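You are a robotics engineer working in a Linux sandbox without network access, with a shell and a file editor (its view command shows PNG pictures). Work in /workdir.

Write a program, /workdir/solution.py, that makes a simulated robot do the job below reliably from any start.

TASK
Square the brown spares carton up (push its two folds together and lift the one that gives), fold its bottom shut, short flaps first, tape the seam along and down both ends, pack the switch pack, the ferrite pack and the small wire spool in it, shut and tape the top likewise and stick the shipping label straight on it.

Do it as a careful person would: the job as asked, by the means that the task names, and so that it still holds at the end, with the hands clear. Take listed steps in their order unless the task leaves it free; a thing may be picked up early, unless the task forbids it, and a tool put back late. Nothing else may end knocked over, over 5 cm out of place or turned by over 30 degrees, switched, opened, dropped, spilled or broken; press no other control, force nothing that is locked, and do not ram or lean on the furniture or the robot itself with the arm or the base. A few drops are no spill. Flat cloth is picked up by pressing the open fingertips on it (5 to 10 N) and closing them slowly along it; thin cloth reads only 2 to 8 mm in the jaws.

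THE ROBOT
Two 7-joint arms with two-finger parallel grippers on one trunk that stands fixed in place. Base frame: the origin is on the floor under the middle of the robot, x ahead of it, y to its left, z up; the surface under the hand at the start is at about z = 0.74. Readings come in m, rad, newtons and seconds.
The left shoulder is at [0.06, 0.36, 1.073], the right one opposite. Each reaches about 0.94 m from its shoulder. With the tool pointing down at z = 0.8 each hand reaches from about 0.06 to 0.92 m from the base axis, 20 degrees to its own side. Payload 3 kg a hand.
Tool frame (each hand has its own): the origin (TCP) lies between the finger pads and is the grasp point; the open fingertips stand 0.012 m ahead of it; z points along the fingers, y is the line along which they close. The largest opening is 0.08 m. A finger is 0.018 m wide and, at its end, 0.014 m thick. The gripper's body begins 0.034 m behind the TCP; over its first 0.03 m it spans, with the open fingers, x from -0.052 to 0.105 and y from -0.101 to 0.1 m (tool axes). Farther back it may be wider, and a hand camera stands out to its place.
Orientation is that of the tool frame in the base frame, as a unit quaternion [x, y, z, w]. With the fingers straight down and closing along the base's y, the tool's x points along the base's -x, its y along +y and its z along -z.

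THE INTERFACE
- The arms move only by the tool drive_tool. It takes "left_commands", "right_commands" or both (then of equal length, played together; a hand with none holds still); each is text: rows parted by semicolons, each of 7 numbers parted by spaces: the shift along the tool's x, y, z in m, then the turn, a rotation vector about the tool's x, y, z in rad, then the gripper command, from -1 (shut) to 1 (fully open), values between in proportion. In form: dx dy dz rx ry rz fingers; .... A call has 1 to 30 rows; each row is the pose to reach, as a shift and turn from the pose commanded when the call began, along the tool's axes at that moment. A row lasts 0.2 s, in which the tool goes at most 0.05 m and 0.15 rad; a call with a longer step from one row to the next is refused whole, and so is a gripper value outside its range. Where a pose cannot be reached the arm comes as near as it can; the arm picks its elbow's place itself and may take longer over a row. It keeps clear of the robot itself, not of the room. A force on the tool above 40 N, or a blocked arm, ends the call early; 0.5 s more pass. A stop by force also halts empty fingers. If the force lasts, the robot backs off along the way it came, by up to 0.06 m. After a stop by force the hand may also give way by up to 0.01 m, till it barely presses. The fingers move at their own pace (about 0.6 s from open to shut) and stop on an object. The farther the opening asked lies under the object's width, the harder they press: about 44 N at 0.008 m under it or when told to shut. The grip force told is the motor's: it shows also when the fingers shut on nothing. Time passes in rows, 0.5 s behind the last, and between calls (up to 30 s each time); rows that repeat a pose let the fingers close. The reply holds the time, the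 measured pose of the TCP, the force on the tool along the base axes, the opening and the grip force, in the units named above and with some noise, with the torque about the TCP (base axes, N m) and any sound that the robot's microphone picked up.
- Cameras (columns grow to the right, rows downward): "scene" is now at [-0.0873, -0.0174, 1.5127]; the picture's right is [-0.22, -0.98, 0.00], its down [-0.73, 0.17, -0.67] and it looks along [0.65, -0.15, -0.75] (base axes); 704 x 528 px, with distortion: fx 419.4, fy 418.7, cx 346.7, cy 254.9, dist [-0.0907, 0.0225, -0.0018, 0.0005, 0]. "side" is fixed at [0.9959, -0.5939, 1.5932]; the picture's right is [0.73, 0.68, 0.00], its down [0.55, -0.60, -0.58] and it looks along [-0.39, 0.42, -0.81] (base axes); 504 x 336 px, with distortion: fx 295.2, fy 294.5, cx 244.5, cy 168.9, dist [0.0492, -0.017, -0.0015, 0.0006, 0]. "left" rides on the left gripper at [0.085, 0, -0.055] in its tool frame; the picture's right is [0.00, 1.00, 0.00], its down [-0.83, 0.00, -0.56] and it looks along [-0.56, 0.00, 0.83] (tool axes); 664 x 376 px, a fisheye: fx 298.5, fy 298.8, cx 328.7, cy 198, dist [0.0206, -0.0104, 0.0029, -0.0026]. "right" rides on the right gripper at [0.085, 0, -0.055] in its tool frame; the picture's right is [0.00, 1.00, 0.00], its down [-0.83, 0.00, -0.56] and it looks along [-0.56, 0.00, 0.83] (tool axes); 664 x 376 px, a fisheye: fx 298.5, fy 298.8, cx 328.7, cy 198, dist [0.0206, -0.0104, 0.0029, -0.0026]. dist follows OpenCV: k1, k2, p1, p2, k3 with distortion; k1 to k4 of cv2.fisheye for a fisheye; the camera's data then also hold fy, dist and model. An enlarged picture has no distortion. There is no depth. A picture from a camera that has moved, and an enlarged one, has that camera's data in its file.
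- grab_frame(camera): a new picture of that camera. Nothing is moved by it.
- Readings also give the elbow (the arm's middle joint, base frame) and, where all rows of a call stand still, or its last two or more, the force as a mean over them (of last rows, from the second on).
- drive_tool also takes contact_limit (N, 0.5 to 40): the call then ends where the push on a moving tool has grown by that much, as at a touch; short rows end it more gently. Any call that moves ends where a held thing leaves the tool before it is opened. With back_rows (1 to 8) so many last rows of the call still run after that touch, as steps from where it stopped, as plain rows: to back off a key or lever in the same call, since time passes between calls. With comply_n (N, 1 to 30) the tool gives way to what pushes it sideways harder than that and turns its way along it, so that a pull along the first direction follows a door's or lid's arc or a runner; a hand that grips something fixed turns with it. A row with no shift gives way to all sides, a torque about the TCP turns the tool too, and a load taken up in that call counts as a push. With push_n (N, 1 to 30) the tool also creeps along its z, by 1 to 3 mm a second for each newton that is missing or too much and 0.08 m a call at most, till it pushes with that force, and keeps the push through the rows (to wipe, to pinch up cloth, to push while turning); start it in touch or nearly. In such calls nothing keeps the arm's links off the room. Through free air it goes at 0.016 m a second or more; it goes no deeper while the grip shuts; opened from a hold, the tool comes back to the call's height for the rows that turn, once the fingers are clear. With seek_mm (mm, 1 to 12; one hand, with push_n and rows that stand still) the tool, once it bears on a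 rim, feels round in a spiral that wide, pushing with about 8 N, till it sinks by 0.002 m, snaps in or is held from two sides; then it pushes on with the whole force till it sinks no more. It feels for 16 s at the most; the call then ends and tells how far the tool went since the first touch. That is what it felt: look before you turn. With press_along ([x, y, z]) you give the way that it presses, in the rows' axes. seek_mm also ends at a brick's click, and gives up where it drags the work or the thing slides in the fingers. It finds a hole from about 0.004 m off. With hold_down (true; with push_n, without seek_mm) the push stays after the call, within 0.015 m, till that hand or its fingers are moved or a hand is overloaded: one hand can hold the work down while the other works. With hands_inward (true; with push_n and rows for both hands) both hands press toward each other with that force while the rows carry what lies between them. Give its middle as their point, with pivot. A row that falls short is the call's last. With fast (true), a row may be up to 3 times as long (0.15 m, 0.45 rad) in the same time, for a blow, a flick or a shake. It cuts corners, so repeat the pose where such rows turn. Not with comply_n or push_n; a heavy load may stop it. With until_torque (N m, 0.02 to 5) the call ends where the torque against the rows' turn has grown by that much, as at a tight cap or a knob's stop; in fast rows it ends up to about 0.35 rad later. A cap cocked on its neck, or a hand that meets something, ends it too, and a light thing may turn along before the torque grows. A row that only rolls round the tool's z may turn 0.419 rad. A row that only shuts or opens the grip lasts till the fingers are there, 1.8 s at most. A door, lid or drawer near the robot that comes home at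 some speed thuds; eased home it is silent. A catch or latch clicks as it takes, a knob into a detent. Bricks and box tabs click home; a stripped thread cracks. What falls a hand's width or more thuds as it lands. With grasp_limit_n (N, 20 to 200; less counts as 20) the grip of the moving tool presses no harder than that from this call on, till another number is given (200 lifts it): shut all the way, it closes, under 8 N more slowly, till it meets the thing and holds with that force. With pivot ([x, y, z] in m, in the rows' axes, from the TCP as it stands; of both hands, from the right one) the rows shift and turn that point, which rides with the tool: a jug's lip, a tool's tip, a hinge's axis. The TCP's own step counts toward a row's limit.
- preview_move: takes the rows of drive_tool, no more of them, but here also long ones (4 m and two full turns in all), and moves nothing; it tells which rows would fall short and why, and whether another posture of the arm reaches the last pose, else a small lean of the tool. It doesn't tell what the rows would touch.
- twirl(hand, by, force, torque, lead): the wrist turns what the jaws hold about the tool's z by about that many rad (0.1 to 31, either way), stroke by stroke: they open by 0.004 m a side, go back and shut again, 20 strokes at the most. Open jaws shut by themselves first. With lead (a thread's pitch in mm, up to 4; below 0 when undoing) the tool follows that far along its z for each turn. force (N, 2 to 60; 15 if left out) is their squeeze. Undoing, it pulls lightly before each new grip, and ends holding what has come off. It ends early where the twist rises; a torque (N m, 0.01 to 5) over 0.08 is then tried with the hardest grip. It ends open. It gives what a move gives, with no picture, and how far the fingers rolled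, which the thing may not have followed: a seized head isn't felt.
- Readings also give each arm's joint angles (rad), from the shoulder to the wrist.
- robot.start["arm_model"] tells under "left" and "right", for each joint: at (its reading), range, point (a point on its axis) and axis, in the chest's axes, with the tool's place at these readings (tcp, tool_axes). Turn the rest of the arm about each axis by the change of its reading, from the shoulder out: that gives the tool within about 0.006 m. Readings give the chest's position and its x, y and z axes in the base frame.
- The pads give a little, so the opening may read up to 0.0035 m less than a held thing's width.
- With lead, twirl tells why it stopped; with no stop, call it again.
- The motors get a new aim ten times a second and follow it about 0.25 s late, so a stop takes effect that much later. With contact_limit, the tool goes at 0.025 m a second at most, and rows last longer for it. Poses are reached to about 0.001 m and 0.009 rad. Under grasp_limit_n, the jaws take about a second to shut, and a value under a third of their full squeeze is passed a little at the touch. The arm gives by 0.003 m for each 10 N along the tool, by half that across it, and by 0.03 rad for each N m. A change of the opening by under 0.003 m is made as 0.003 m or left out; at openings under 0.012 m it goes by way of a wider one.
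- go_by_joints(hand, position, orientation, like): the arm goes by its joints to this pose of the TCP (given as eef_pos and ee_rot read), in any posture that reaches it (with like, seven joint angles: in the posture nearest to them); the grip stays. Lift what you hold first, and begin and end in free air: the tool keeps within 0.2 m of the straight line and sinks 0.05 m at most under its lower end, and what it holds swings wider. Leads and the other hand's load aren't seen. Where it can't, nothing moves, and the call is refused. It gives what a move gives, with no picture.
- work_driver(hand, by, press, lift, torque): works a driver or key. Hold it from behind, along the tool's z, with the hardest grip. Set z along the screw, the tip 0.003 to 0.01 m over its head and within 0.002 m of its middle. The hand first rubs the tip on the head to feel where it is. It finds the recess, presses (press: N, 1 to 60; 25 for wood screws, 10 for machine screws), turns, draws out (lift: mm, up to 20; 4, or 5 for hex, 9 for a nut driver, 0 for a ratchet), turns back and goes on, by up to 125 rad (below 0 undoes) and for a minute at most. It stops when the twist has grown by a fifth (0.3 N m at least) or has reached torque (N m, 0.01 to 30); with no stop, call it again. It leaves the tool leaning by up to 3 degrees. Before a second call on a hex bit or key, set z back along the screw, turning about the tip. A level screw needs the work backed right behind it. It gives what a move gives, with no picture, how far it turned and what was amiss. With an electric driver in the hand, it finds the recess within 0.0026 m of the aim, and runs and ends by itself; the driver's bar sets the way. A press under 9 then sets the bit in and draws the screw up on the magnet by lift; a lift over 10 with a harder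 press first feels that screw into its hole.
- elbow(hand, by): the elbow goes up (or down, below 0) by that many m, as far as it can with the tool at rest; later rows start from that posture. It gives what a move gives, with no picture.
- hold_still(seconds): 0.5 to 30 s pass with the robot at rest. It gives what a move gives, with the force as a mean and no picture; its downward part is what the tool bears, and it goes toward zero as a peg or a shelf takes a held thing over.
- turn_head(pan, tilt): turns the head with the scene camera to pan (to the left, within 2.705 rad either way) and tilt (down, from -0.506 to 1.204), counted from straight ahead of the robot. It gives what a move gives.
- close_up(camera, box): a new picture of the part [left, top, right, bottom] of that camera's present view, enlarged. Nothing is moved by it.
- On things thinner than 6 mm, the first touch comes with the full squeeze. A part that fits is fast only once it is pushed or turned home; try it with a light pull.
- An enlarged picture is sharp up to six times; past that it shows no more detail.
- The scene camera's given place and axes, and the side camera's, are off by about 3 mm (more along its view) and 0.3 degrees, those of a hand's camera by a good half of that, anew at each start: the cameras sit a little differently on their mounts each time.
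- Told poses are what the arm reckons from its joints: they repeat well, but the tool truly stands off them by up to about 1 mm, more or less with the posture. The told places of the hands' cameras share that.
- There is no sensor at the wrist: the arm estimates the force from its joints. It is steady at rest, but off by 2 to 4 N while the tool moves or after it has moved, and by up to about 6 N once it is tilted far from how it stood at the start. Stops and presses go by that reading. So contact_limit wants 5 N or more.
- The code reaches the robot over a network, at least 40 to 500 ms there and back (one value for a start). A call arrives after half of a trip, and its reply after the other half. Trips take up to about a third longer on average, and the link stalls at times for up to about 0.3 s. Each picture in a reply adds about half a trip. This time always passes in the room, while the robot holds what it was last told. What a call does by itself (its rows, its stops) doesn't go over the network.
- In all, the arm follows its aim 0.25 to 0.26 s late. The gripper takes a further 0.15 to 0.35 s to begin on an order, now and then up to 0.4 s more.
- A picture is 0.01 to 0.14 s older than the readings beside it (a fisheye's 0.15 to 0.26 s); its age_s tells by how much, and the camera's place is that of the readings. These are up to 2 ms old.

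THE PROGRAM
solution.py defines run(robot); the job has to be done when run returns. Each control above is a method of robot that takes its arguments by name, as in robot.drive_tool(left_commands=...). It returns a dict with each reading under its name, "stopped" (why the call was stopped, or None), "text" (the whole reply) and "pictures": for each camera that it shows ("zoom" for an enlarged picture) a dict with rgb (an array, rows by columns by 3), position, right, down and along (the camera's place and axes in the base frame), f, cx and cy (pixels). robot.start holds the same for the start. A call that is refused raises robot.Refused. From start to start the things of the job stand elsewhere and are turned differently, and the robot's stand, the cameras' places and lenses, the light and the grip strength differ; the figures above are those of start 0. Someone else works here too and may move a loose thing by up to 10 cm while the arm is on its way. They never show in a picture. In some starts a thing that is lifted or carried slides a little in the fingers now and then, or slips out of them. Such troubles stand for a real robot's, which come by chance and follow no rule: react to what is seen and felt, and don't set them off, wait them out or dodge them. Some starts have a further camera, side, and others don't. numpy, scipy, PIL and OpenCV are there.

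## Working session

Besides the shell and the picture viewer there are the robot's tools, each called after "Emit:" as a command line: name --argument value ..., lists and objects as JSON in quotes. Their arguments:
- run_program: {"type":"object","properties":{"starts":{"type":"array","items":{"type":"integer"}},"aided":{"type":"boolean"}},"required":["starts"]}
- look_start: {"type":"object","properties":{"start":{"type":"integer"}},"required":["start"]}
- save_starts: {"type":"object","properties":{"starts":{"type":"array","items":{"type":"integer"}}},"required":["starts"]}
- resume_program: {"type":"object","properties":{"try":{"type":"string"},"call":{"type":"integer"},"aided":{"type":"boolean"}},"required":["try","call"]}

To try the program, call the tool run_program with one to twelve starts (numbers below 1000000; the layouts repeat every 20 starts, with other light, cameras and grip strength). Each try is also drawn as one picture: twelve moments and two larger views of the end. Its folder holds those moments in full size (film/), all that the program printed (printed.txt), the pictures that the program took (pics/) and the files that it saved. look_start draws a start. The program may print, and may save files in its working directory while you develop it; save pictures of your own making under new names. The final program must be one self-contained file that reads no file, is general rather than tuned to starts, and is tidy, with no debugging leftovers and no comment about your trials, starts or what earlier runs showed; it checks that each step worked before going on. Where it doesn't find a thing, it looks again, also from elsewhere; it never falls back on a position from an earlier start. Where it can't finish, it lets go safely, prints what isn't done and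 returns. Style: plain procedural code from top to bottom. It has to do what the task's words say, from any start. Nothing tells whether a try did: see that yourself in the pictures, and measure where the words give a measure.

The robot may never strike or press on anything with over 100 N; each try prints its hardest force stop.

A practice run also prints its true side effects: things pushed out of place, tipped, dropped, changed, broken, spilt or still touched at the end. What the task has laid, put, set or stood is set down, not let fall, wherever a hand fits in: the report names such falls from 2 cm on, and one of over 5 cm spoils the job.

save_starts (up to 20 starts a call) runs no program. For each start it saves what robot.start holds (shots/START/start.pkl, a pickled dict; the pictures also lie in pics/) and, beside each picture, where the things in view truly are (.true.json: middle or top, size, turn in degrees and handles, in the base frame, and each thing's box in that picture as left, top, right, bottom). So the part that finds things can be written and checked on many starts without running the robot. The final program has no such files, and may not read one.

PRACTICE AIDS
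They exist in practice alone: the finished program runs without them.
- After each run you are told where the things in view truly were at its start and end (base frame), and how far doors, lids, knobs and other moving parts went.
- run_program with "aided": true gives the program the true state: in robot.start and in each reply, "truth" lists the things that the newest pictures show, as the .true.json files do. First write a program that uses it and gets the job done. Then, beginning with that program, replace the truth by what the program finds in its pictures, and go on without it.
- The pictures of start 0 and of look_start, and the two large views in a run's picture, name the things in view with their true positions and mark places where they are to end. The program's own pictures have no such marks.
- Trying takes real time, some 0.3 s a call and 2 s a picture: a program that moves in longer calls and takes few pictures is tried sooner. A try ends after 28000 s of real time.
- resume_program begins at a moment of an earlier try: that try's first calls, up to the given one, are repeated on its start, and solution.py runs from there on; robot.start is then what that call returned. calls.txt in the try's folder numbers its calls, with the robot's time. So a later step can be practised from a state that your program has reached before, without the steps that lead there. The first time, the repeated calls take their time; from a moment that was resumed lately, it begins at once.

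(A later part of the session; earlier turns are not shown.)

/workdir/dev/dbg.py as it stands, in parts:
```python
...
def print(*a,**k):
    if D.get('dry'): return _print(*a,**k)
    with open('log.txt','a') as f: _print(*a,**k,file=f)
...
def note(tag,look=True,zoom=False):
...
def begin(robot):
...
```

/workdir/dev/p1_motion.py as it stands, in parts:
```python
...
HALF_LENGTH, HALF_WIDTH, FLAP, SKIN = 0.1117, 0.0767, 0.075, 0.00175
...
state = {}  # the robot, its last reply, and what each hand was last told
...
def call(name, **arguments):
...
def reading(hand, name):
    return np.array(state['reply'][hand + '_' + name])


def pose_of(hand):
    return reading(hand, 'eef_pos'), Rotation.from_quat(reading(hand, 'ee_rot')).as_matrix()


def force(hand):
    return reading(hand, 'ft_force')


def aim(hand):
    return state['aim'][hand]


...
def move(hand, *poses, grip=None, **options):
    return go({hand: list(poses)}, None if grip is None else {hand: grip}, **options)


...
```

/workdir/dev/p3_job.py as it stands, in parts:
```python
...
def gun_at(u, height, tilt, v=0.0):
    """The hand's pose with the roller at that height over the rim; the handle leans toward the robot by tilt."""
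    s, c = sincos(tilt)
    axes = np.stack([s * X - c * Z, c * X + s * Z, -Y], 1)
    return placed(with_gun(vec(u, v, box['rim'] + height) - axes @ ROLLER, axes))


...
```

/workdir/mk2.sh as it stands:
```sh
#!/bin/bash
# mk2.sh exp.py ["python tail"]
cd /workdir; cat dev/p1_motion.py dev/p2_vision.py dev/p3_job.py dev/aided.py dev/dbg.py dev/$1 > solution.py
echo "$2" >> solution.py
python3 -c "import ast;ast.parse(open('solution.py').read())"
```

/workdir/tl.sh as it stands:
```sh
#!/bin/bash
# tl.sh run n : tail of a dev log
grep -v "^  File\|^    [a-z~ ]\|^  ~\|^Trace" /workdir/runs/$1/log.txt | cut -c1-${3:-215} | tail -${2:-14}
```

```bash
cd /workdir; ./tl.sh 067_start20 200 | head -150
```

```text
STEP 0 finding the carton and the tape gun #0
  see#1 lying/0 s q0.95 (0.612 -0.309) 5 0 ERR -12.9 5.1 -0.3 -1.9 [l0:0.32]
  see#2 tape gun/0 s q0.99 (0.611 -0.637) 9 ERR -9.0 4.9 -0.6 [t0:0.39]
STEP 1 squaring the carton up #2
  see#6 lying/0 lrs q0.66 (0.623 -0.312) 4 0 ERR -2.3 2.4 -0.5 -1.9 [l0:0.66]
== make_room  #6 t=6
  see#17 lying/0 lrs q0.78 (0.614 -0.266) 4 2 ERR -1.3 0.5 0.1 0.0 [l0:0.43]
== push_folds  #17 t=27
  see#21 lying/0 lrs q0.94 (0.615 -0.265) 4 2 ERR -0.4 0.9 0.2 -0.2 
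  see#31 lying/0 lrs q0.74 (0.614 -0.270) 4 34 ERR -1.2 0.1 0.3 0.0 [l0:0.73 l0:0.73]
== stand_up  #31 t=52
  plan? stand_up 0.02 
#39 lifted t=69 L [ 0.5334 -0.3171  0.9094] [ 0.6  2.4 -0.8] w0.0032 R [ 0.4004 -0.5999  1.1499] [-0.2 -0.2  0.8] w0.0796 None bb=-6 bt=-1 bw=156 fb=0 ft=2 lb=-0 lt=-1 lw=24 rb=0 rt=1 rw=24
#42 hanging t=76 L [ 0.4955 -0.2363  0.9769] [-1.8  1.2  0.5] w0.0032 R [ 0.4005 -0.5999  1.1499] [ 0.  -0.6  0.5] w0.0796 ([0.495, -0.337, 0.864], 18.0, 86) bb=-4 bt=-1 bw=140 fb=0 ft=1 lb=-0 lt=-1 lw=40 rb=0 rw=40
#46 standing t=81 L [ 0.4963 -0.2362  1.0352] [ 0.8 -0.4 -0.5] w0.0522 R [ 0.4004 -0.5999  1.1499] [ 0.7 -0.1  0.9] w0.0796 ([0.489, -0.334, 0.861], 19.0, 90) bb=-2 bt=-1 bw=145 fb=0 ft=1 lb=-0 lt=-1 lw=35 rb=0 rw=3
  see#50 standing/0 lrs q0.80 (0.530 -0.271) 19 36 2 1 1 0 ERR -1.9 0.6 -0.5 0.6 2.3 0.5 3.1 -0.3 
== square_up  #50 t=86
  plan? square_up 1.01 
  plan? square_up 3.55 
  plan? square_up 1.09 
  plan? square_up 3.68 
  plan? square_up 3.73 
  plan square_up 1.01 {'l': array([ 2.34,  1.19, -2.45,  2.71,  1.18,  1.11, -0.22]), 'r': array([-1.7 ,  0.84,  2.07,  2.1 , -0.24,  1.7 , -2.93])}
#57 pinched t=109 L [ 0.4946 -0.2352  0.9649] [-1.3  0.9  0. ] w0.0032 R [ 0.5657 -0.3059  0.9651] [-0.7  0.  -0.1] w0.0032 ([0.488, -0.331, 0.862], 18.0, 90) bb=-1 bt=-1 bw=145 fb=0 ft=1 lb=-0 lt=-1 lw=35 rb=0 rw=3
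#59 bent t=114 L [ 0.3713 -0.2288  0.9516] [5.1 2.  1.2] w0.0032 R [ 0.6911 -0.3111  0.9522] [-6.7 -1.9  4.5] w0.0032 ([0.601, -0.303, 0.861], 19.0, 90) bb=-39 bw=45 fb=-39 ft=-0 lb=-0 lt=-1 lw=135 rb=0 rt=1 rw=135
  see#66 standing/0 lrs q0.80 (0.530 -0.271) 19 90 1 1 -20 -19 ERR -1.4 -0.3 -0.4 0.3 0.9 0.9 -0.3 0.4 
STEP 2 shutting and taping the bottom #66
== spread_long_flaps  #66 t=125
  see#74 standing/0 lrs q0.74 (0.529 -0.270) 19 90 2 1 -53 -52 ERR -1.2 -0.1 -0.0 1.0 1.8 0.7 -0.6 0.0 
== crease_short_flaps  #74 t=141
  see#85 standing/0 lrs q0.85 (0.531 -0.271) 19 87 47 46 -53 -52 ERR -1.6 -0.2 0.1 0.4 2.8 1.1 -1.0 0.3 
== fold_long_flaps  #85 t=166
  plan fold_long_flaps 0.42 {'l': array([-0.89, -0.77,  0.53,  2.51,  1.12,  1.58, -1.91]), 'r': array([-1.92,  1.15,  2.37,  2.53, -0.86,  1.29, -1.07])}
#92 short flaps held t=182 L [ 0.4275 -0.0939  1.0269] [-1.   0.5  0.1] w0.0799 R [ 0.5784 -0.299   0.9092] [ 0.9 -2.2 15.4] w0.0601 ([0.554, -0.344, 0.861], 19.0, 90) bb=-52 bt=1 bw=93 fb=-53 ft=-0 lb=85 lw=87 rb=8
#96 left flap t=193 L [ 0.4783 -0.2412  0.9317] [-0.3 -1.   6.4] w0.0799 R [ 0.5781 -0.2987  0.9062] [ 0.7 -1.   8. ] w0.0601 ([0.553, -0.341, 0.861], 19.0, 90) bb=78 bt=4 bw=92 fb=-57 ft=-3 lb=89 lw=88 rb=89 rt=1 r
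#101 right flap t=206 L [ 0.4785 -0.2404  0.9358] [-1.  -1.7  5.7] w0.0799 R [ 0.581  -0.2908  0.9265] [-0.1  2.1  8.4] w0.0637 ([0.555, -0.342, 0.861], 19.0, 90) bb=71 bt=3 bw=92 fb=86 ft=1 lb=90 lw=88 rb=89 rt=1 r
#106 taken over t=216 L [ 0.4869 -0.2831  0.9235] [-2.   2.6  8.9] w0.0799 R [ 0.5972 -0.3392  1.0212] [-1.6 -0.4  1.4] w0.0641 ([0.555, -0.342, 0.861], 20.0, 90) bb=90 bt=2 bw=92 fb=90 ft=2 lb=90 lt=-1 lw=88 rb=90 
  see#109 standing/0 rs q0.63 (0.528 -0.268) 19 88 88 88 88 88 ERR -3.0 1.5 -1.0 -0.1 -1.7 -1.7 -2.1 -1.6 [s0:0.63 s0:0.55]
== lay_tape  #109 t=218
  see#111 tape gun/0 r q0.94 (0.623 -0.641) 10 ERR 2.8 1.4 0.5 [t2:0.40 t3:0.32]
  see#113 tape gun/0 r q0.71 (0.623 -0.640) 11 ERR 2.7 2.0 0.6 [t2:0.65 t3:0.48]
  #120 handle -0.4 -0.0104
#122 gun upright t=242 L [ 0.4868 -0.2828  0.923 ] [-1.8  1.5 14.6] w0.0799 R [ 0.7347 -0.1841  1.1224] [-0.4  0.2 -2.2] w0.0220 ([0.555, -0.342, 0.861], 20.0, 90) bb=90 bt=2 bw=92 fb=90 lb=90 lt=-1 lw=88 rb=90 rw=8
  #125 roll -0.050 0.001 0.6 
  #126 roll -0.050 -0.001 2.4 
  #127 roll -0.050 -0.003 4.6 
  #128 roll -0.050 -0.005 6.1 
  #129 roll -0.050 -0.007 6.1 
  #130 roll -0.050 -0.009 7.0 
  #131 roll -0.050 -0.011 7.2 
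  #132 roll -0.050 -0.013 6.1 
   >>#133 ['heard: rip']
  #133 roll -0.032 -0.013 5.8 heard: rip
   >>#134 ['heard: rip']
  #134 roll -0.013 -0.013 5.1 heard: rip
   >>#135 ['heard: rip']
  #137 roll 0.100 0.001 0.9 
  #138 roll 0.100 -0.001 0.7 
  #139 roll 0.100 -0.003 6.0 
  #140 roll 0.100 -0.005 9.9 
  #141 roll 0.100 -0.007 14.6 
   >>#142 ['heard: rip, rip']
  #142 roll 0.050 -0.007 13.8 heard: rip, rip
   >>#146 ['heard: rip, rip, rip, rip']
   >>#147 ['heard: rip, rip']
#148 along t=287 L [ 0.4708 -0.2212  0.9233] [-1.5  0.8 14.4] w0.0799 R [ 0.3676 -0.3113  1.0956] [0.6 0.5 4.1] w0.0223 ([0.554, -0.342, 0.861], 20.0, 90) bb=90 bt=2 bw=92 fb=90 lb=90 lt=-1 lw=88 rb=90 rw=88
  #151 roll -0.014 0.001 0.1 
  #152 roll -0.014 -0.001 -0.6 
  #153 roll -0.014 -0.003 -0.8 
  #154 roll -0.014 -0.005 1.0 
   >>#155 ['heard: rip']
  #155 roll -0.014 -0.007 2.9 heard: rip
  #156 roll -0.014 -0.009 3.5 heard: rip
  #157 roll -0.014 -0.011 4.2 heard: rip
  #158 roll -0.014 -0.013 3.8 heard: rip
   >>#159 ['heard: rip']
  #159 roll -0.032 -0.013 3.9 heard: rip
   >>#160 ['heard: rip']
  #160 roll -0.050 -0.013 4.9 heard: rip
  #161 cut 46 
  #162 cut 42 
   >>#163 ['heard: snap']
  #163 cut 38 heard: snap
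#165 taped t=313 L [ 0.471  -0.2209  0.9233] [-1.1  0.5 13.6] w0.0799 R [ 0.302  -0.3357  1.0276] [ 0.1 -1.1 -1.7] w0.0220 ([0.563, -0.338, 0.861], 21.0, 90) bb=90 bt=2 bw=92 fb=90 lb=90 lt=-1 lw=88 rb=90 rw=88
== put_gun_back  #165 t=313
  see_handle:717 < see_gun_in_hand:1051 < put_gun_back:1064 < shut:1186
#168 TROUBLE the gun does not sit in the jaws t=316 L [ 0.471  -0.2208  0.9233] [-1.6 -0.1 13.9] w0.0799 R [ 0.2827 -0.3431  1.1274] [-0.9 -1.4 -2.3] w0.0220 ([0.563, -0.338, 0.861], 21.0, 90) bb=90 bt=2 bw=92 fb=90
Trouble: the gun does not sit in the jaws.
== let_go  #168 t=316
== put_gun_back  #169 t=318
  see_handle:717 < see_gun_in_hand:1051 < put_gun_back:1064 < let_go:1425
#172 TROUBLE the gun does not sit in the jaws t=319 L [ 0.4711 -0.2208  0.9233] [-1.9 -0.1 13.5] w0.0799 R [ 0.2825 -0.343   1.1276] [-0.9 -1.1 -2.1] w0.0220 ([0.563, -0.338, 0.861], 21.0, 90) bb=90 bt=2 bw=92 fb=90
Trouble: the gun does not sit in the jaws.
== let_go  #172 t=319
   >>#174 ['heard: thud']
== recover_gun  #181 t=340
  see#182 tape gun/2 s q0.69 (0.473 -0.360) -35  [t0:0.41 t1:0.38]
  see#184 tape gun/0 s q0.47 (0.748 -0.836) 107  [t1:0.52 t2:0.49]
  see#188 tape gun/0 sr q0.34 (0.920 -0.301) 90  [t1:0.44 t3:0.25]
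  find:634 < recover_gun:1109 < shut:1175
#192 TROUBLE the tape gun was not found t=367 L [0.4005 0.5999 1.15  ] [-0.3 -0.1 -0.4] w0.0799 R [ 0.3999 -0.5999  1.1501] [-0.4  0.1  0.6] w0.0796 ([0.563, -0.337, 0.861], 21.0, 90) fb=90 lb=90 lw=88
Trouble: the tape gun was not found.
== let_go  #192 t=367
== recover_gun  #201 t=381
  see#202 tape gun/0 s q0.45 (0.750 -0.834) 106  [t1:0.51 t2:0.38]
  see#204 tape gun/1 s q0.52 (0.737 -0.840) 126  [t0:0.41 t2:0.37]
  see#208 tape gun/1 sr q0.51 (0.736 -0.840) 126  [t0:0.33 t3:0.19]
  find:634 < recover_gun:1109 < shut:1175
#212 TROUBLE the tape gun was not found t=406 L [0.4    0.6    1.1499] [ 0.8 -0.1  0.7] w0.0799 R [ 0.4001 -0.6003  1.1503] [-0.1  0.   0. ] w0.0796 ([0.563, -0.337, 0.861], 21.0, 90) fb=90 lb=90 lw=88
Trouble: the tape gun was not found.
== let_go  #212 t=406
#222 end t=421 L [0.4003 0.5997 1.1497] [-0.7 -0.8 -1.3] w0.0799 R [ 0.3993 -0.6005  1.1499] [-1.2 -0.7  0.4] w0.0796 ([0.563, -0.337, 0.861], 21.0, 90) fb=90 lb=90 lw=88
```

```bash
cd /workdir && ./tl.sh 067_start28 60
```

```text
#112 taken over t=227 L [ 0.4382 -0.1453  0.9231] [-0.7  2.9  9.1] w0.0799 R [ 0.5522 -0.1914  1.0203] [-1.2  2.5 -1. ] w0.0640 ([0.507, -0.197, 0.861], 24.0, 90) bb=90 bt=2 bw=92 fb=90 ft=3 lb=90 lt=-1 lw=88 rb=90 
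  see#115 standing/0 rs q0.60 (0.478 -0.126) 23 88 88 88 88 88 ERR -0.6 -0.5 -0.6 0.2 -2.0 -2.0 -2.1 -2.5 [s0:0.59 s0:0.55]
== lay_tape  #115 t=229
  plan lift_gun 1.38 {'r': array([-0.47, -0.61,  0.49,  2.32,  0.28,  1.37, -0.41])}
  see#119 tape gun/0 r q0.91 (0.480 -0.424) 17 ERR -0.4 0.9 0.5 [t1:0.44 t2:0.42]
  see#121 tape gun/0 r q0.71 (0.479 -0.424) 18 ERR -0.7 1.4 0.6 [t2:0.64 t3:0.50]
  #128 handle 0.1 -0.0118
#130 gun upright t=258 L [ 0.4382 -0.1453  0.923 ] [-1.   2.4 13.5] w0.0799 R [ 0.6774 -0.0272  1.1222] [-2.4 -0.6 -4.9] w0.0218 ([0.507, -0.197, 0.861], 24.0, 90) bb=90 bw=92 fb=90 ft=3 lb=90 lt=-1 lw=88 rb=90 rw=8
  #133 roll -0.050 0.001 0.1 
  #134 roll -0.050 -0.001 -0.5 
  #135 roll -0.050 -0.003 1.4 
  #136 roll -0.050 -0.005 3.0 
  #137 roll -0.050 -0.007 4.7 
  #138 roll -0.050 -0.009 5.3 
  #139 roll -0.050 -0.011 5.7 
  #140 roll -0.050 -0.013 5.9 
   >>#141 ['heard: rip']
  #141 roll -0.032 -0.013 5.3 heard: rip
   >>#142 ['heard: rip']
  #142 roll -0.013 -0.013 4.5 heard: rip
   >>#143 ['heard: rip']
  #145 roll 0.100 0.001 -0.8 
  #146 roll 0.100 -0.001 -0.4 
  #147 roll 0.100 -0.003 6.4 
  #148 roll 0.100 -0.005 12.1 
   >>#149 ['heard: rip, rip']
  #149 roll 0.050 -0.005 9.9 heard: rip, rip
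   >>#153 ['heard: rip, rip', 'stopped in row 18 (right hand): the force on the tool passed its limit at 45 N (the readings are from after the stop); the commanded pose is now the measured one']
  lay_tape:1158 < shut:1185
#154 TROUBLE a move ended early (stopped in row 18 (right hand): the force on the tool passed its limit at 45 N (the readings are from after the stop); the commanded pose is now the measured one) t=297 L [ 0.4161 -0
Trouble: a move ended early (stopped in row 18 (right hand): the force on the tool passed its limit at 45 N (the readings are from after the stop); the commanded pose is now the measured one).
== let_go  #154 t=297
== put_gun_back  #155 t=299
  see_handle:717 < see_gun_in_hand:1051 < put_gun_back:1064 < let_go:1425
#158 TROUBLE the gun does not sit in the jaws t=300 L [ 0.4164 -0.0834  0.9235] [0.9 1.6 0.8] w0.0799 R [ 0.4675 -0.119   1.1499] [-2.5  1.4 -7.9] w0.0218 ([0.507, -0.197, 0.861], 24.0, 90) bb=90 bt=1 bw=92 fb=90 lb
Trouble: the gun does not sit in the jaws.
== let_go  #158 t=300
   >>#160 ['heard: snap']
== recover_gun  #167 t=318
  see#168 tape gun/0 s q0.34 (0.733 -0.241) 16  [t3:0.42 t1:0.41]
  see#170 tape gun/0 s q0.41 (0.690 -0.128) 7  [t2:0.47 t1:0.36]
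  see#174 tape gun/0 sr q0.27 (0.716 -0.128) 4 ERR 295.4 42.4 -27.1 [t2:0.31 t3:0.30]
  find:634 < recover_gun:1109 < shut:1175
#178 TROUBLE the tape gun was not found t=343 L [0.4    0.5996 1.1499] [-0.3  0.9 -0.1] w0.0799 R [ 0.3998 -0.6     1.1501] [-1.1  0.5 -0.6] w0.0799 ([0.508, -0.202, 0.861], 24.0, 90) 
Trouble: the tape gun was not found.
== let_go  #178 t=343
== recover_gun  #187 t=358
  see#188 tape gun/0 s q0.41 (0.690 -0.128) 6  [t2:0.47 t1:0.38]
  see#190 tape gun/0 s q0.42 (0.691 -0.128) 6  [t2:0.45 t1:0.38]
  see#194 tape gun/3 sr q0.58 (0.413 -0.207) 112 ERR -7.5 -36.6 80.6 [t0:0.25 t1:0.23]
== turn_gun_over  #194 t=371
  plan lift_gun 0.73 {'r': array([ 1.38, -1.05, -0.96,  2.26, -0.45,  1.52, -1.26])}
  see#198 tape gun/3 r q0.82 (0.408 -0.209) 122 ERR -12.9 -39.2 -88.8 [t2:0.67 t0:0.33]
  see#200 tape gun/3 r q0.87 (0.407 -0.216) 134 ERR -13.5 -45.3 -77.2 [t0:0.37 t1:0.18]
   >>#201 ['stopped in row 2 (right hand): the force on the tool passed its limit at 55 N (the readings are from after the stop); the commanded pose is now the measured one']
  lift_gun:1043 < turn_gun_over:1085 < recover_gun:1113 < shut:1175
#202 TROUBLE a move ended early (stopped in row 2 (right hand): the force on the tool passed its limit at 55 N (the readings are from after the stop); the commanded pose is now the measured one) t=388 L [0.4004 0.60
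Trouble: a move ended early (stopped in row 2 (right hand): the force on the tool passed its limit at 55 N (the readings are from after the stop); the commanded pose is now the measured one).
== let_go  #202 t=388
#212 end t=408 L [0.3995 0.5991 1.15  ] [-0.1  0.8 -1.5] w0.0799 R [ 0.3997 -0.6002  1.1498] [-1.2  1.5  0.7] w0.0718 ([0.508, -0.201, 0.861], 24.0, 90) 
```

```bash
cd /workdir && sed -n 148,156p runs/067_start28/calls.txt | cut -c1-260; grep -n "^(15[0-4]," runs/067_start28/joints.txt; cat > dev/x5.py <<'E'
RESUME=('067_start28',152)
def run(robot):
    begin(robot)
    top=SKIN+0.012
    def on_top(u, gap): return gun_at(u, top + gap, np.interp(u, [-0.1, 0, 0.1], [30, 0, -10]))
    try:
        for u in np.arange(0.04,-0.101,-0.01):
            move('right',on_top(u,-0.005),step=0.007)
            r=state['reply']
            print('u %.2f'%u,force('right'),force('left'),reading('right','wrist_torque'),reading('right','joint angles'),(pose_of('right')[0]-aim('right')[0])*1000,r['right_width'])
            if abs(u)<0.035: call('grab_frame',camera='scene')
    except Exception as e:
        print(repr(e)); note('fail',zoom=True)
E
./mk2.sh x5.py
```

```text
148 283.9 s drive_tool
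149 286.9 s drive_tool
150 288.4 s drive_tool
151 290.4 s drive_tool
152 292.6 s drive_tool
153 296.8 s drive_tool
154 296.9 s grab_frame
155 298.6 s hold_still
156 300.3 s drive_tool
150:(150, 'drive_tool', 288.4, [-0.984, -0.852, 1.974, 2.119, 2.049, 0.361, -1.297], [-0.499, 0.421, 0.717, 1.937, 1.215, 1.58, 1.009])
151:(151, 'drive_tool', 290.4, [-0.897, -0.724, 1.806, 2.367, 2.122, 0.707, -1.805], [-0.499, 0.421, 0.717, 1.937, 1.213, 1.58, 1.009])
152:(152, 'drive_tool', 292.6, [-0.897, -0.724, 1.806, 2.367, 2.122, 0.707, -1.805], [-0.499, 0.421, 0.717, 1.937, 1.213, 1.58, 1.009])
153:(153, 'drive_tool', 296.8, [-0.895, -0.724, 1.805, 2.37, 2.122, 0.709, -1.806], [-0.635, 0.075, 0.71, 2.285, 1.299, 1.773, 0.642])
154:(154, 'grab_frame', 296.8, [-0.895, -0.724, 1.805, 2.37, 2.122, 0.709, -1.806], [-0.635, 0.075, 0.71, 2.285, 1.299, 1.773, 0.642])
```

Emit:
resume_program --try "067_start28" --call 152 --aided true

```text
start 28: the program ran to its end; ended at 319 s after 22 calls; force stops 0; side effects: spares carton back bottom is still touched; spares gun is still touched; picture: runs/068_start28/film.png
truly, at the start (base frame, m): brown spares carton middle [0.452, -0.062, 0.742], turned -71.0 degrees; switch pack middle [0.337, 0.142, 0.757], turned -177.0 degrees; brown spares carton inside top [0.415, -0.075, 0.818], turned -71.0 degrees; ferrite pack middle [0.47, 0.241, 0.756], turned -9.0 degrees; small wire spool middle [0.416, 0.338, 0.756], turned 71.0 degrees; shipping label middle [0.593, 0.261, 0.815], turned -102.0 degrees; brown spares carton left bottom flap middle [0.365, -0.055, 0.748], turned to 0.0 degrees (shut 90.0, open 0.0); brown spares carton left wall middle [0.441, -0.029, 0.748], turned to 2.0 degrees (shut 90.0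, open 0.0); brown spares carton front bottom flap middle [0.373, -0.09, 0.742], turned to 0.0 degrees (shut 90.0, open 0.0); brown spares carton left top flap middle [0.516, -0.003, 0.748], turned to 0.0 degrees (shut 90.0, open 0.0); brown spares carton front top flap middle [0.531, -0.035, 0.742], turned to 0.0 degrees (shut 90.0, open 0.0); brown spares carton back bottom flap middle [0.422, -0.231, 0.751], turned to 0.0 degrees (shut 90.0, open 0.0); brown spares carton back wall middle [0.501, -0.204, 0.751], turned to 178.0 degrees (shut 90.0, open 0.0); label feeder middle [0.625, 0.255, 0.777], turned -102.0 degrees; brown spares carton back top flap middle [0.58, -0.177, 0.751], turned to 0.0 degrees (shut 90.0, open 0.0)
truly, at the end (base frame, m): brown spares carton middle [0.505, -0.194, 0.861], turned 24.0 degrees; switch pack middle [0.337, 0.142, 0.757], turned -177.0 degrees; brown spares carton inside top [0.474, -0.124, 0.901], turned 24.0 degrees; ferrite pack middle [0.47, 0.241, 0.756], turned -9.0 degrees; small wire spool middle [0.416, 0.338, 0.756], turned 71.0 degrees; shipping label middle [0.593, 0.261, 0.815], turned -102.0 degrees; brown spares carton back bottom flap middle [0.464, -0.086, 0.907], turned to 90.3 degrees (shut 90.0, open 0.0); brown spares carton left bottom flap middle [0.41, -0.154, 0.903], turned to 90.0 degrees (shut 90.0, open 0.0); brown spares carton back wall middle [0.448, -0.051, 0.861], turned to 92.5 degrees (shut 90.0, open 0.0); red tape gun middle [0.365, -0.177, 1.066], turned 23.0 degrees; brown spares carton front bottom flap middle [0.49, -0.159, 0.907], turned to 90.3 degrees (shut 90.0, open 0.0); brown spares carton left wall middle [0.375, -0.168, 0.861], turned to 87.5 degrees (shut 90.0, open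 0.0); brown spares carton back top flap middle [0.449, -0.054, 0.778], turned to 3.8 degrees (shut 90.0, open 0.0); brown spares carton left top flap middle [0.374, -0.169, 0.781], turned to -1.3 degrees (shut 90.0, open 0.0); brown spares carton front top flap middle [0.505, -0.194, 0.778], turned to 0.5 degrees (shut 90.0, open 0.0); label feeder middle [0.625, 0.255, 0.777], turned -102.0 degrees
truly, parts that move: brown spares carton left bottom flap turns from 90 (shut) to 0 (open) degrees: 0 at the start, 0 to 90 on the way, 90 at the end; brown spares carton left wall turns from 90 (shut) to 0 (open) degrees: 2 at the start, 2 to 135 on the way, 87.5 at the end; brown spares carton front bottom flap turns from 90 (shut) to 0 (open) degrees: 0 at the start, -103.4 to 90.3 on the way, 90.3 at the end; brown spares carton left top flap turns from 90 (shut) to 0 (open) degrees: 0 at the start, -2.1 to 0 on the way, -1.3 at the end; brown spares carton front top flap turns from 90 (shut) to 0 (open) degrees: 0 at the start, -1.9 to 2.6 on the way, 0.5 at the end; brown spares carton back bottom flap turns from 90 (shut) to 0 (open) degrees: 0 at the start, -103.5 to 90.4 on the way, 90.3 at the end; brown spares carton back wall turns from 90 (shut) to 0 (open) degrees: 178 at the start, 45 to 178 on the way, 92.5 at the end; brown spares carton back top flap turns from 90 (shut) to 0 (open) degrees: 0 at the start, -1.2 to 4.5 on the way, 3.8 at the end
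```

```bash
cd /workdir; ./tl.sh 068_start28 40
```

```text
u 0.04 [ 0.8  2.  16.3] [ 0.8  1.8 13.4] [-0.02  0.68  0.06] [-0.496  0.382  0.695  1.977  1.227  1.604  0.981] [0.7817 0.6176 2.7003] 0.0222
   >>#154 ['heard: rip']
u 0.03 [ 0.9  0.8 15.3] [ 0.8  1.8 13.2] [ 0.37  0.67 -0.04] [-0.517  0.342  0.698  2.023  1.241  1.623  0.941] [0.972  0.3912 2.705 ] 0.0222
   >>#156 ['heard: rip']
u 0.02 [-0.3  1.3 14.9] [ 0.7  1.9 12.8] [ 0.19  0.57 -0.2 ] [-0.536  0.298  0.698  2.07   1.253  1.642  0.906] [0.7746 0.6701 2.6672] 0.0222
u 0.01 [-0.6  1.9 16.5] [ 0.7  1.9 13.4] [ 0.17  0.47 -0.08] [-0.553  0.257  0.698  2.114  1.265  1.667  0.869] [0.6885 0.154  2.6869] 0.0222
   >>#160 ['heard: rip']
u -0.00 [ 0.3  1.6 18.8] [ 0.2  1.6 11.8] [0.18 0.41 0.06] [-0.569  0.218  0.698  2.152  1.271  1.693  0.836] [0.9129 0.3423 2.7645] 0.0222
u -0.01 [-0.7  2.5 21.1] [ 0.1  2.1 14.9] [ 0.26 -0.02 -0.21] [-0.592  0.147  0.693  2.218  1.29   1.731  0.752] [0.5834 0.4895 3.9462] 0.0218
u -0.02 [ 1.1  3.  24.5] [ 0.2  2.1 15.2] [ 0.4  -0.36  0.17] [-0.609  0.082  0.686  2.278  1.302  1.77   0.667] [1.5143 0.9628 4.1541] 0.0218
   >>#166 ['heard: rip']
u -0.03 [ 0.7  2.4 21. ] [ 0.2  1.6 14.5] [ 0.52 -0.56  0.  ] [-0.621  0.021  0.672  2.332  1.304  1.815  0.581] [1.3801 0.2513 3.891 ] 0.0218
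u -0.04 [-0.3  0.3 20.2] [ 0.6  1.7 14.8] [ 0.79 -0.76 -0.07] [-0.63  -0.047  0.654  2.396  1.312  1.854  0.499] [1.0554 0.5438 3.2581] 0.0222
u -0.05 [ 1.9  1.3 13.5] [ 0.6  2.  14.5] [ 0.61 -1.03  0.12] [-0.637 -0.099  0.634  2.452  1.306  1.894  0.422] [1.4148 0.0295 1.3553] 0.0226
   >>#170 ['heard: rip']
u -0.06 [-0.5  1.5 11. ] [ 0.7  2.1 15. ] [ 0.79 -0.86  0.05] [-0.639 -0.157  0.611  2.508  1.297  1.93   0.351] [ 0.8328 -0.0028  0.681 ] 0.0226
u -0.07 [-1.2  1.3  7. ] [ 0.4  2.3 14.6] [ 0.73 -0.68 -0.18] [-0.705 -0.22   0.649  2.56   1.29   1.981  0.272] [ 1.084  -0.3639 -0.068 ] 0.0226
   >>#172 ['heard: rip']
u -0.08 [-1.4 -0.1  7.1] [ 0.3  2.1 15. ] [ 0.49 -0.79 -0.06] [-0.703 -0.271  0.621  2.611  1.272  2.012  0.195] [ 1.3433 -0.2648 -0.9962] 0.0226
u -0.09 [-0.8  1.   4. ] [ 0.3  2.2 14.8] [ 0.59 -0.76  0.07] [-0.7   -0.318  0.59   2.663  1.248  2.046  0.122] [ 0.6859 -0.3162 -1.8095] 0.0226
   >>#174 ['heard: rip']
u -0.10 [-3.1  1.8  4.1] [ 0.6  2.1 15. ] [ 0.57 -0.75  0.  ] [-0.695 -0.365  0.559  2.717  1.225  2.073  0.047] [ 0.1872 -0.4287 -2.0152] 0.0226
```

```bash
cd /workdir && grep -n -B6 -A16 "passed its limit" runs/067_start38/log.txt | cut -c1-250 | head -50; ./tl.sh 067_start23 24 260
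```

```text
36-#100 right flap t=194 L [ 0.4875 -0.2467  0.9237] [ 3.  -2.5  6.7] w0.0799 R [ 0.5885 -0.2963  0.9286] [-1.9  3.4  9.1] w0.0641 ([0.557, -0.346, 0.861], 19.0, 90) bb=90 bt=4 bw=92 fb=83 ft=1 lb=90 lt=-1 lw=88 rb=90 rw=88
37-#105 taken over t=203 L [ 0.4952 -0.2892  0.9234] [-0.2 -1.7  8.7] w0.0799 R [ 0.6045 -0.3464  1.0206] [1.4 1.  0.5] w0.0641 ([0.558, -0.347, 0.861], 19.0, 90) bb=90 bt=2 bw=92 fb=90 ft=2 lb=90 lt=-1 lw=88 rb=90 rw=88
38-  see#108 standing/0 rs q0.62 (0.533 -0.275) 19 88 88 88 88 88 ERR -1.9 -1.1 -0.5 -0.5 -2.0 -2.0 -1.9 -2.1 [s0:0.62 s0:0.55]
39-== lay_tape  #108 t=205
40-  see#112 tape gun/0 r q0.87 (0.675 -0.647) 5 ERR 2.2 1.0 0.2 [t2:0.46 t3:0.43]
41-  see#114 tape gun/0 r q0.71 (0.675 -0.647) 5 ERR 1.8 1.3 0.2 [t2:0.65 t3:0.55]
42:   >>#116 ['stopped in row 3 (right hand): the force on the tool passed its limit at 40 N (the readings are from after the stop); the commanded pose is now the measured one']
43-  #121 handle -1.1 -0.0139
44-#123 gun upright t=233 L [ 0.4954 -0.2887  0.9231] [-1.5 -1.6 13.7] w0.0799 R [ 0.7407 -0.1931  1.1219] [ 0.7  3.1 -3.6] w0.0220 ([0.558, -0.347, 0.861], 19.0, 90) bb=90 bw=92 fb=90 ft=2 lb=90 lt=-1 lw=88 rb=90 rw=88
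45-  #126 roll -0.050 0.001 -0.3 
46-  #127 roll -0.050 -0.001 -0.8 
47-  #128 roll -0.050 -0.003 2.2 
48-  #129 roll -0.050 -0.005 3.8 
49-  #130 roll -0.050 -0.007 5.4 
50-  #131 roll -0.050 -0.009 4.7 
51-  #132 roll -0.050 -0.011 4.5 
52-  #133 roll -0.050 -0.013 4.6 
53-   >>#134 ['heard: rip']
54-  #134 roll -0.032 -0.013 4.5 heard: rip
55-   >>#135 ['heard: rip']
56-  #135 roll -0.013 -0.013 5.1 heard: rip
57-  #138 roll 0.100 0.001 0.4 
58-  #139 roll 0.100 -0.001 0.0 
  plan? stand_up 4.97 
  plan? stand_up 0.90 
  plan? stand_up 1.90 
  plan stand_up 0.90 {'l': None}
   >>#64 ['left hand out of reach, approached as far as the arm can: row 1 (row 1: the arm would meet the other arm; short by 0.005 m and 0.0 rad)']
  stand_up:841 < set_up:898
#65 TROUBLE a move ended early (out of reach) t=114 L [ 0.3222 -0.236   0.9222] [-1.2 -0.6 -1. ] w0.0599 R [ 0.4    -0.5999  1.1502] [-2.4 -1.  -1. ] w0.0799 None bb=0 bt=0 bw=145 fb=0 ft=0 lb=0 lt=0 lw=35 rb=-0 rt=-0 rw=35
Trouble: a move ended early (out of reach).
== let_go  #65 t=114
   >>#70 ['left hand out of reach, approached as far as the arm can: row 1 (row 1: the arm would meet the other arm; short by 0.006 m and 0.0 rad)']
  see#75 lying/0 s q1.00 (0.470 -0.212) 5 36  [l0:1.00 s0:0.15]
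  see#79 lying/0 lrs q0.93 (0.474 -0.214) 4 36 ERR -0.3 -3.4 0.4 0.8 
== stand_up  #79 t=136
  plan? stand_up 4.98 
  plan? stand_up 0.89 
  plan? stand_up 1.89 
  plan stand_up 0.89 {'l': None}
   >>#83 ['left hand out of reach, approached as far as the arm can: row 1 (row 1: the arm would meet the other arm; short by 0.006 m and 0.017 rad)']
  stand_up:841 < set_up:898
#84 TROUBLE a move ended early (out of reach) t=145 L [ 0.3228 -0.2362  0.923 ] [-0.9 -2.  -1.8] w0.0599 R [ 0.4    -0.5998  1.1501] [ 0.1 -0.6 -2.2] w0.0799 None bb=0 bt=0 bw=145 fb=0 ft=0 lb=0 lt=0 lw=35 rb=-0 rt=-0 rw=35
Trouble: a move ended early (out of reach).
== let_go  #84 t=145
   >>#89 ['left hand out of reach, approached as far as the arm can: row 2 (row 2: the arm would meet the other arm; short by 0.014 m and 0.0 rad)']
#94 end t=162 L [0.4002 0.5997 1.1502] [-1.2  0.6 -1.1] w0.0759 R [ 0.3997 -0.5999  1.15  ] [-0.2 -1.2 -0.1] w0.0799 ([0.474, -0.211, 0.742], -86.0, 0) bb=0 bw=145 rb=-0 rw=35
```

```bash
cd /workdir && for s in 25 26 29 33 38; do echo == $s; grep "roll " runs/067_start$s/log.txt | awk '{printf "%s/%s/%s%s ", $3*1000,$4*1000,$5,($6?"*":"")} END {print ""}'; done; grep -A12 "== lay_tape" runs/067_start33/log.txt | cut -c1-200 | head -14
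```

```text
== 25
-50/1/-0.7 -50/-1/0.8 -50/-3/3.0 -50/-5/4.0 -50/-7/4.9 -50/-9/5.3 -50/-11/5.4 -50/-13/6.1 -32/-13/4.9* -13/-13/5.3* 100/1/-0.4 100/-1/-0.3 100/-3/-0.3 100/-5/4.9 100/-7/10.6 50/-7/11.9* -14/1/-0.5 -14/-1/0.7 -14/-3/3.8 -14/-5/4.6* -14/-7/3.4* -14/-9/4.7* -14/-11/4.7* -14/-13/4.2* -32/-13/3.7* -50/-13/4.6* 
== 26
-50/1/0.7 -50/-1/-0.7 -50/-3/3.1 -50/-5/4.1 -50/-7/4.3 -50/-9/4.1 -50/-11/5.7 -50/-13/5.6 -32/-13/3.4* -13/-13/3.9* 100/1/1.0 100/-1/1.6 100/-3/7.8* 50/-3/7.5* -14/1/2.5 -14/-1/5.2 -14/-3/6.1* -32/-3/3.7* -32/-5/4.4* -32/-7/3.6* -32/-9/4.1* -32/-11/5.3* -32/-13/4.5* -50/-13/5.4* 
== 29
-50/1/-0.5 -50/-1/0.8 -50/-3/0.2 -50/-5/1.9 -50/-7/4.8 -50/-9/4.2 -50/-11/4.9 -50/-13/5.1 -32/-13/2.9* -13/-13/3.9* 100/1/-0.2 100/-1/-0.4 100/-3/6.2* 100/-5/9.6* 50/-5/9.9* -14/1/3.9 -14/-1/4.2 -14/-3/3.3 -14/-5/5.7 -14/-7/7.6* -32/-7/8.3* -50/-7/8.1 -50/-9/9.5 
== 33
-50/1/1.1 -50/-1/1.4 -50/-3/3.2 -50/-5/5.3 -50/-7/5.1 -50/-9/5.3 -50/-11/5.7 -50/-13/6.6 -32/-13/4.6* -13/-13/4.8 100/1/3.1 100/-1/6.9* 100/-3/10.9* 50/-3/12.8* -14/1/2.6 -14/-1/4.6* -14/-3/4.9* -14/-5/6.1* -32/-5/4.0 -32/-7/6.4* -50/-7/4.6 -50/-9/5.1 -50/-11/5.6 -50/-13/5.8 
== 38
-50/1/-0.3 -50/-1/-0.8 -50/-3/2.2 -50/-5/3.8 -50/-7/5.4 -50/-9/4.7 -50/-11/4.5 -50/-13/4.6 -32/-13/4.5* -13/-13/5.1* 100/1/0.4 100/-1/0.0 100/-3/2.3 100/-5/7.9* 50/-5/9.3* -14/1/1.2 -14/-1/1.2 -14/-3/2.2 -14/-5/4.7* -14/-7/5.5* -32/-7/4.5* -32/-9/6.6* -50/-9/4.2* -50/-11/6.3* 
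== lay_tape  #99 t=184
  plan lift_gun 0.54 {'r': None}
  see#101 tape gun/0 r q0.89 (0.633 -0.454) -5 ERR -0.2 0.9 0.6 [t2:0.35 t1:0.24]
  see#103 tape gun/0 r q0.72 (0.633 -0.454) -5 ERR -0.4 1.0 0.6 [t2:0.64 t3:0.54]
  #110 handle 13.0 -0.0102
#112 gun upright t=206 L [ 0.5172 -0.1183  0.9234] [-2.4 -1.1 12.7] w0.0800 R [ 0.7755 -0.0439  1.122 ] [ 3.6  0.6 -1.9] w0.0221 ([0.577, -0.181, 0.861], 14.0, 90) bb=90 bw=91 fb=90 ft=1 lb=90 lt=-1 l
  #115 roll -0.050 0.001 1.1 
  #116 roll -0.050 -0.001 1.4 
  #117 roll -0.050 -0.003 3.2 
  #118 roll -0.050 -0.005 5.3 
  #119 roll -0.050 -0.007 5.1 
  #120 roll -0.050 -0.009 5.3 
  #121 roll -0.050 -0.011 5.7 
```

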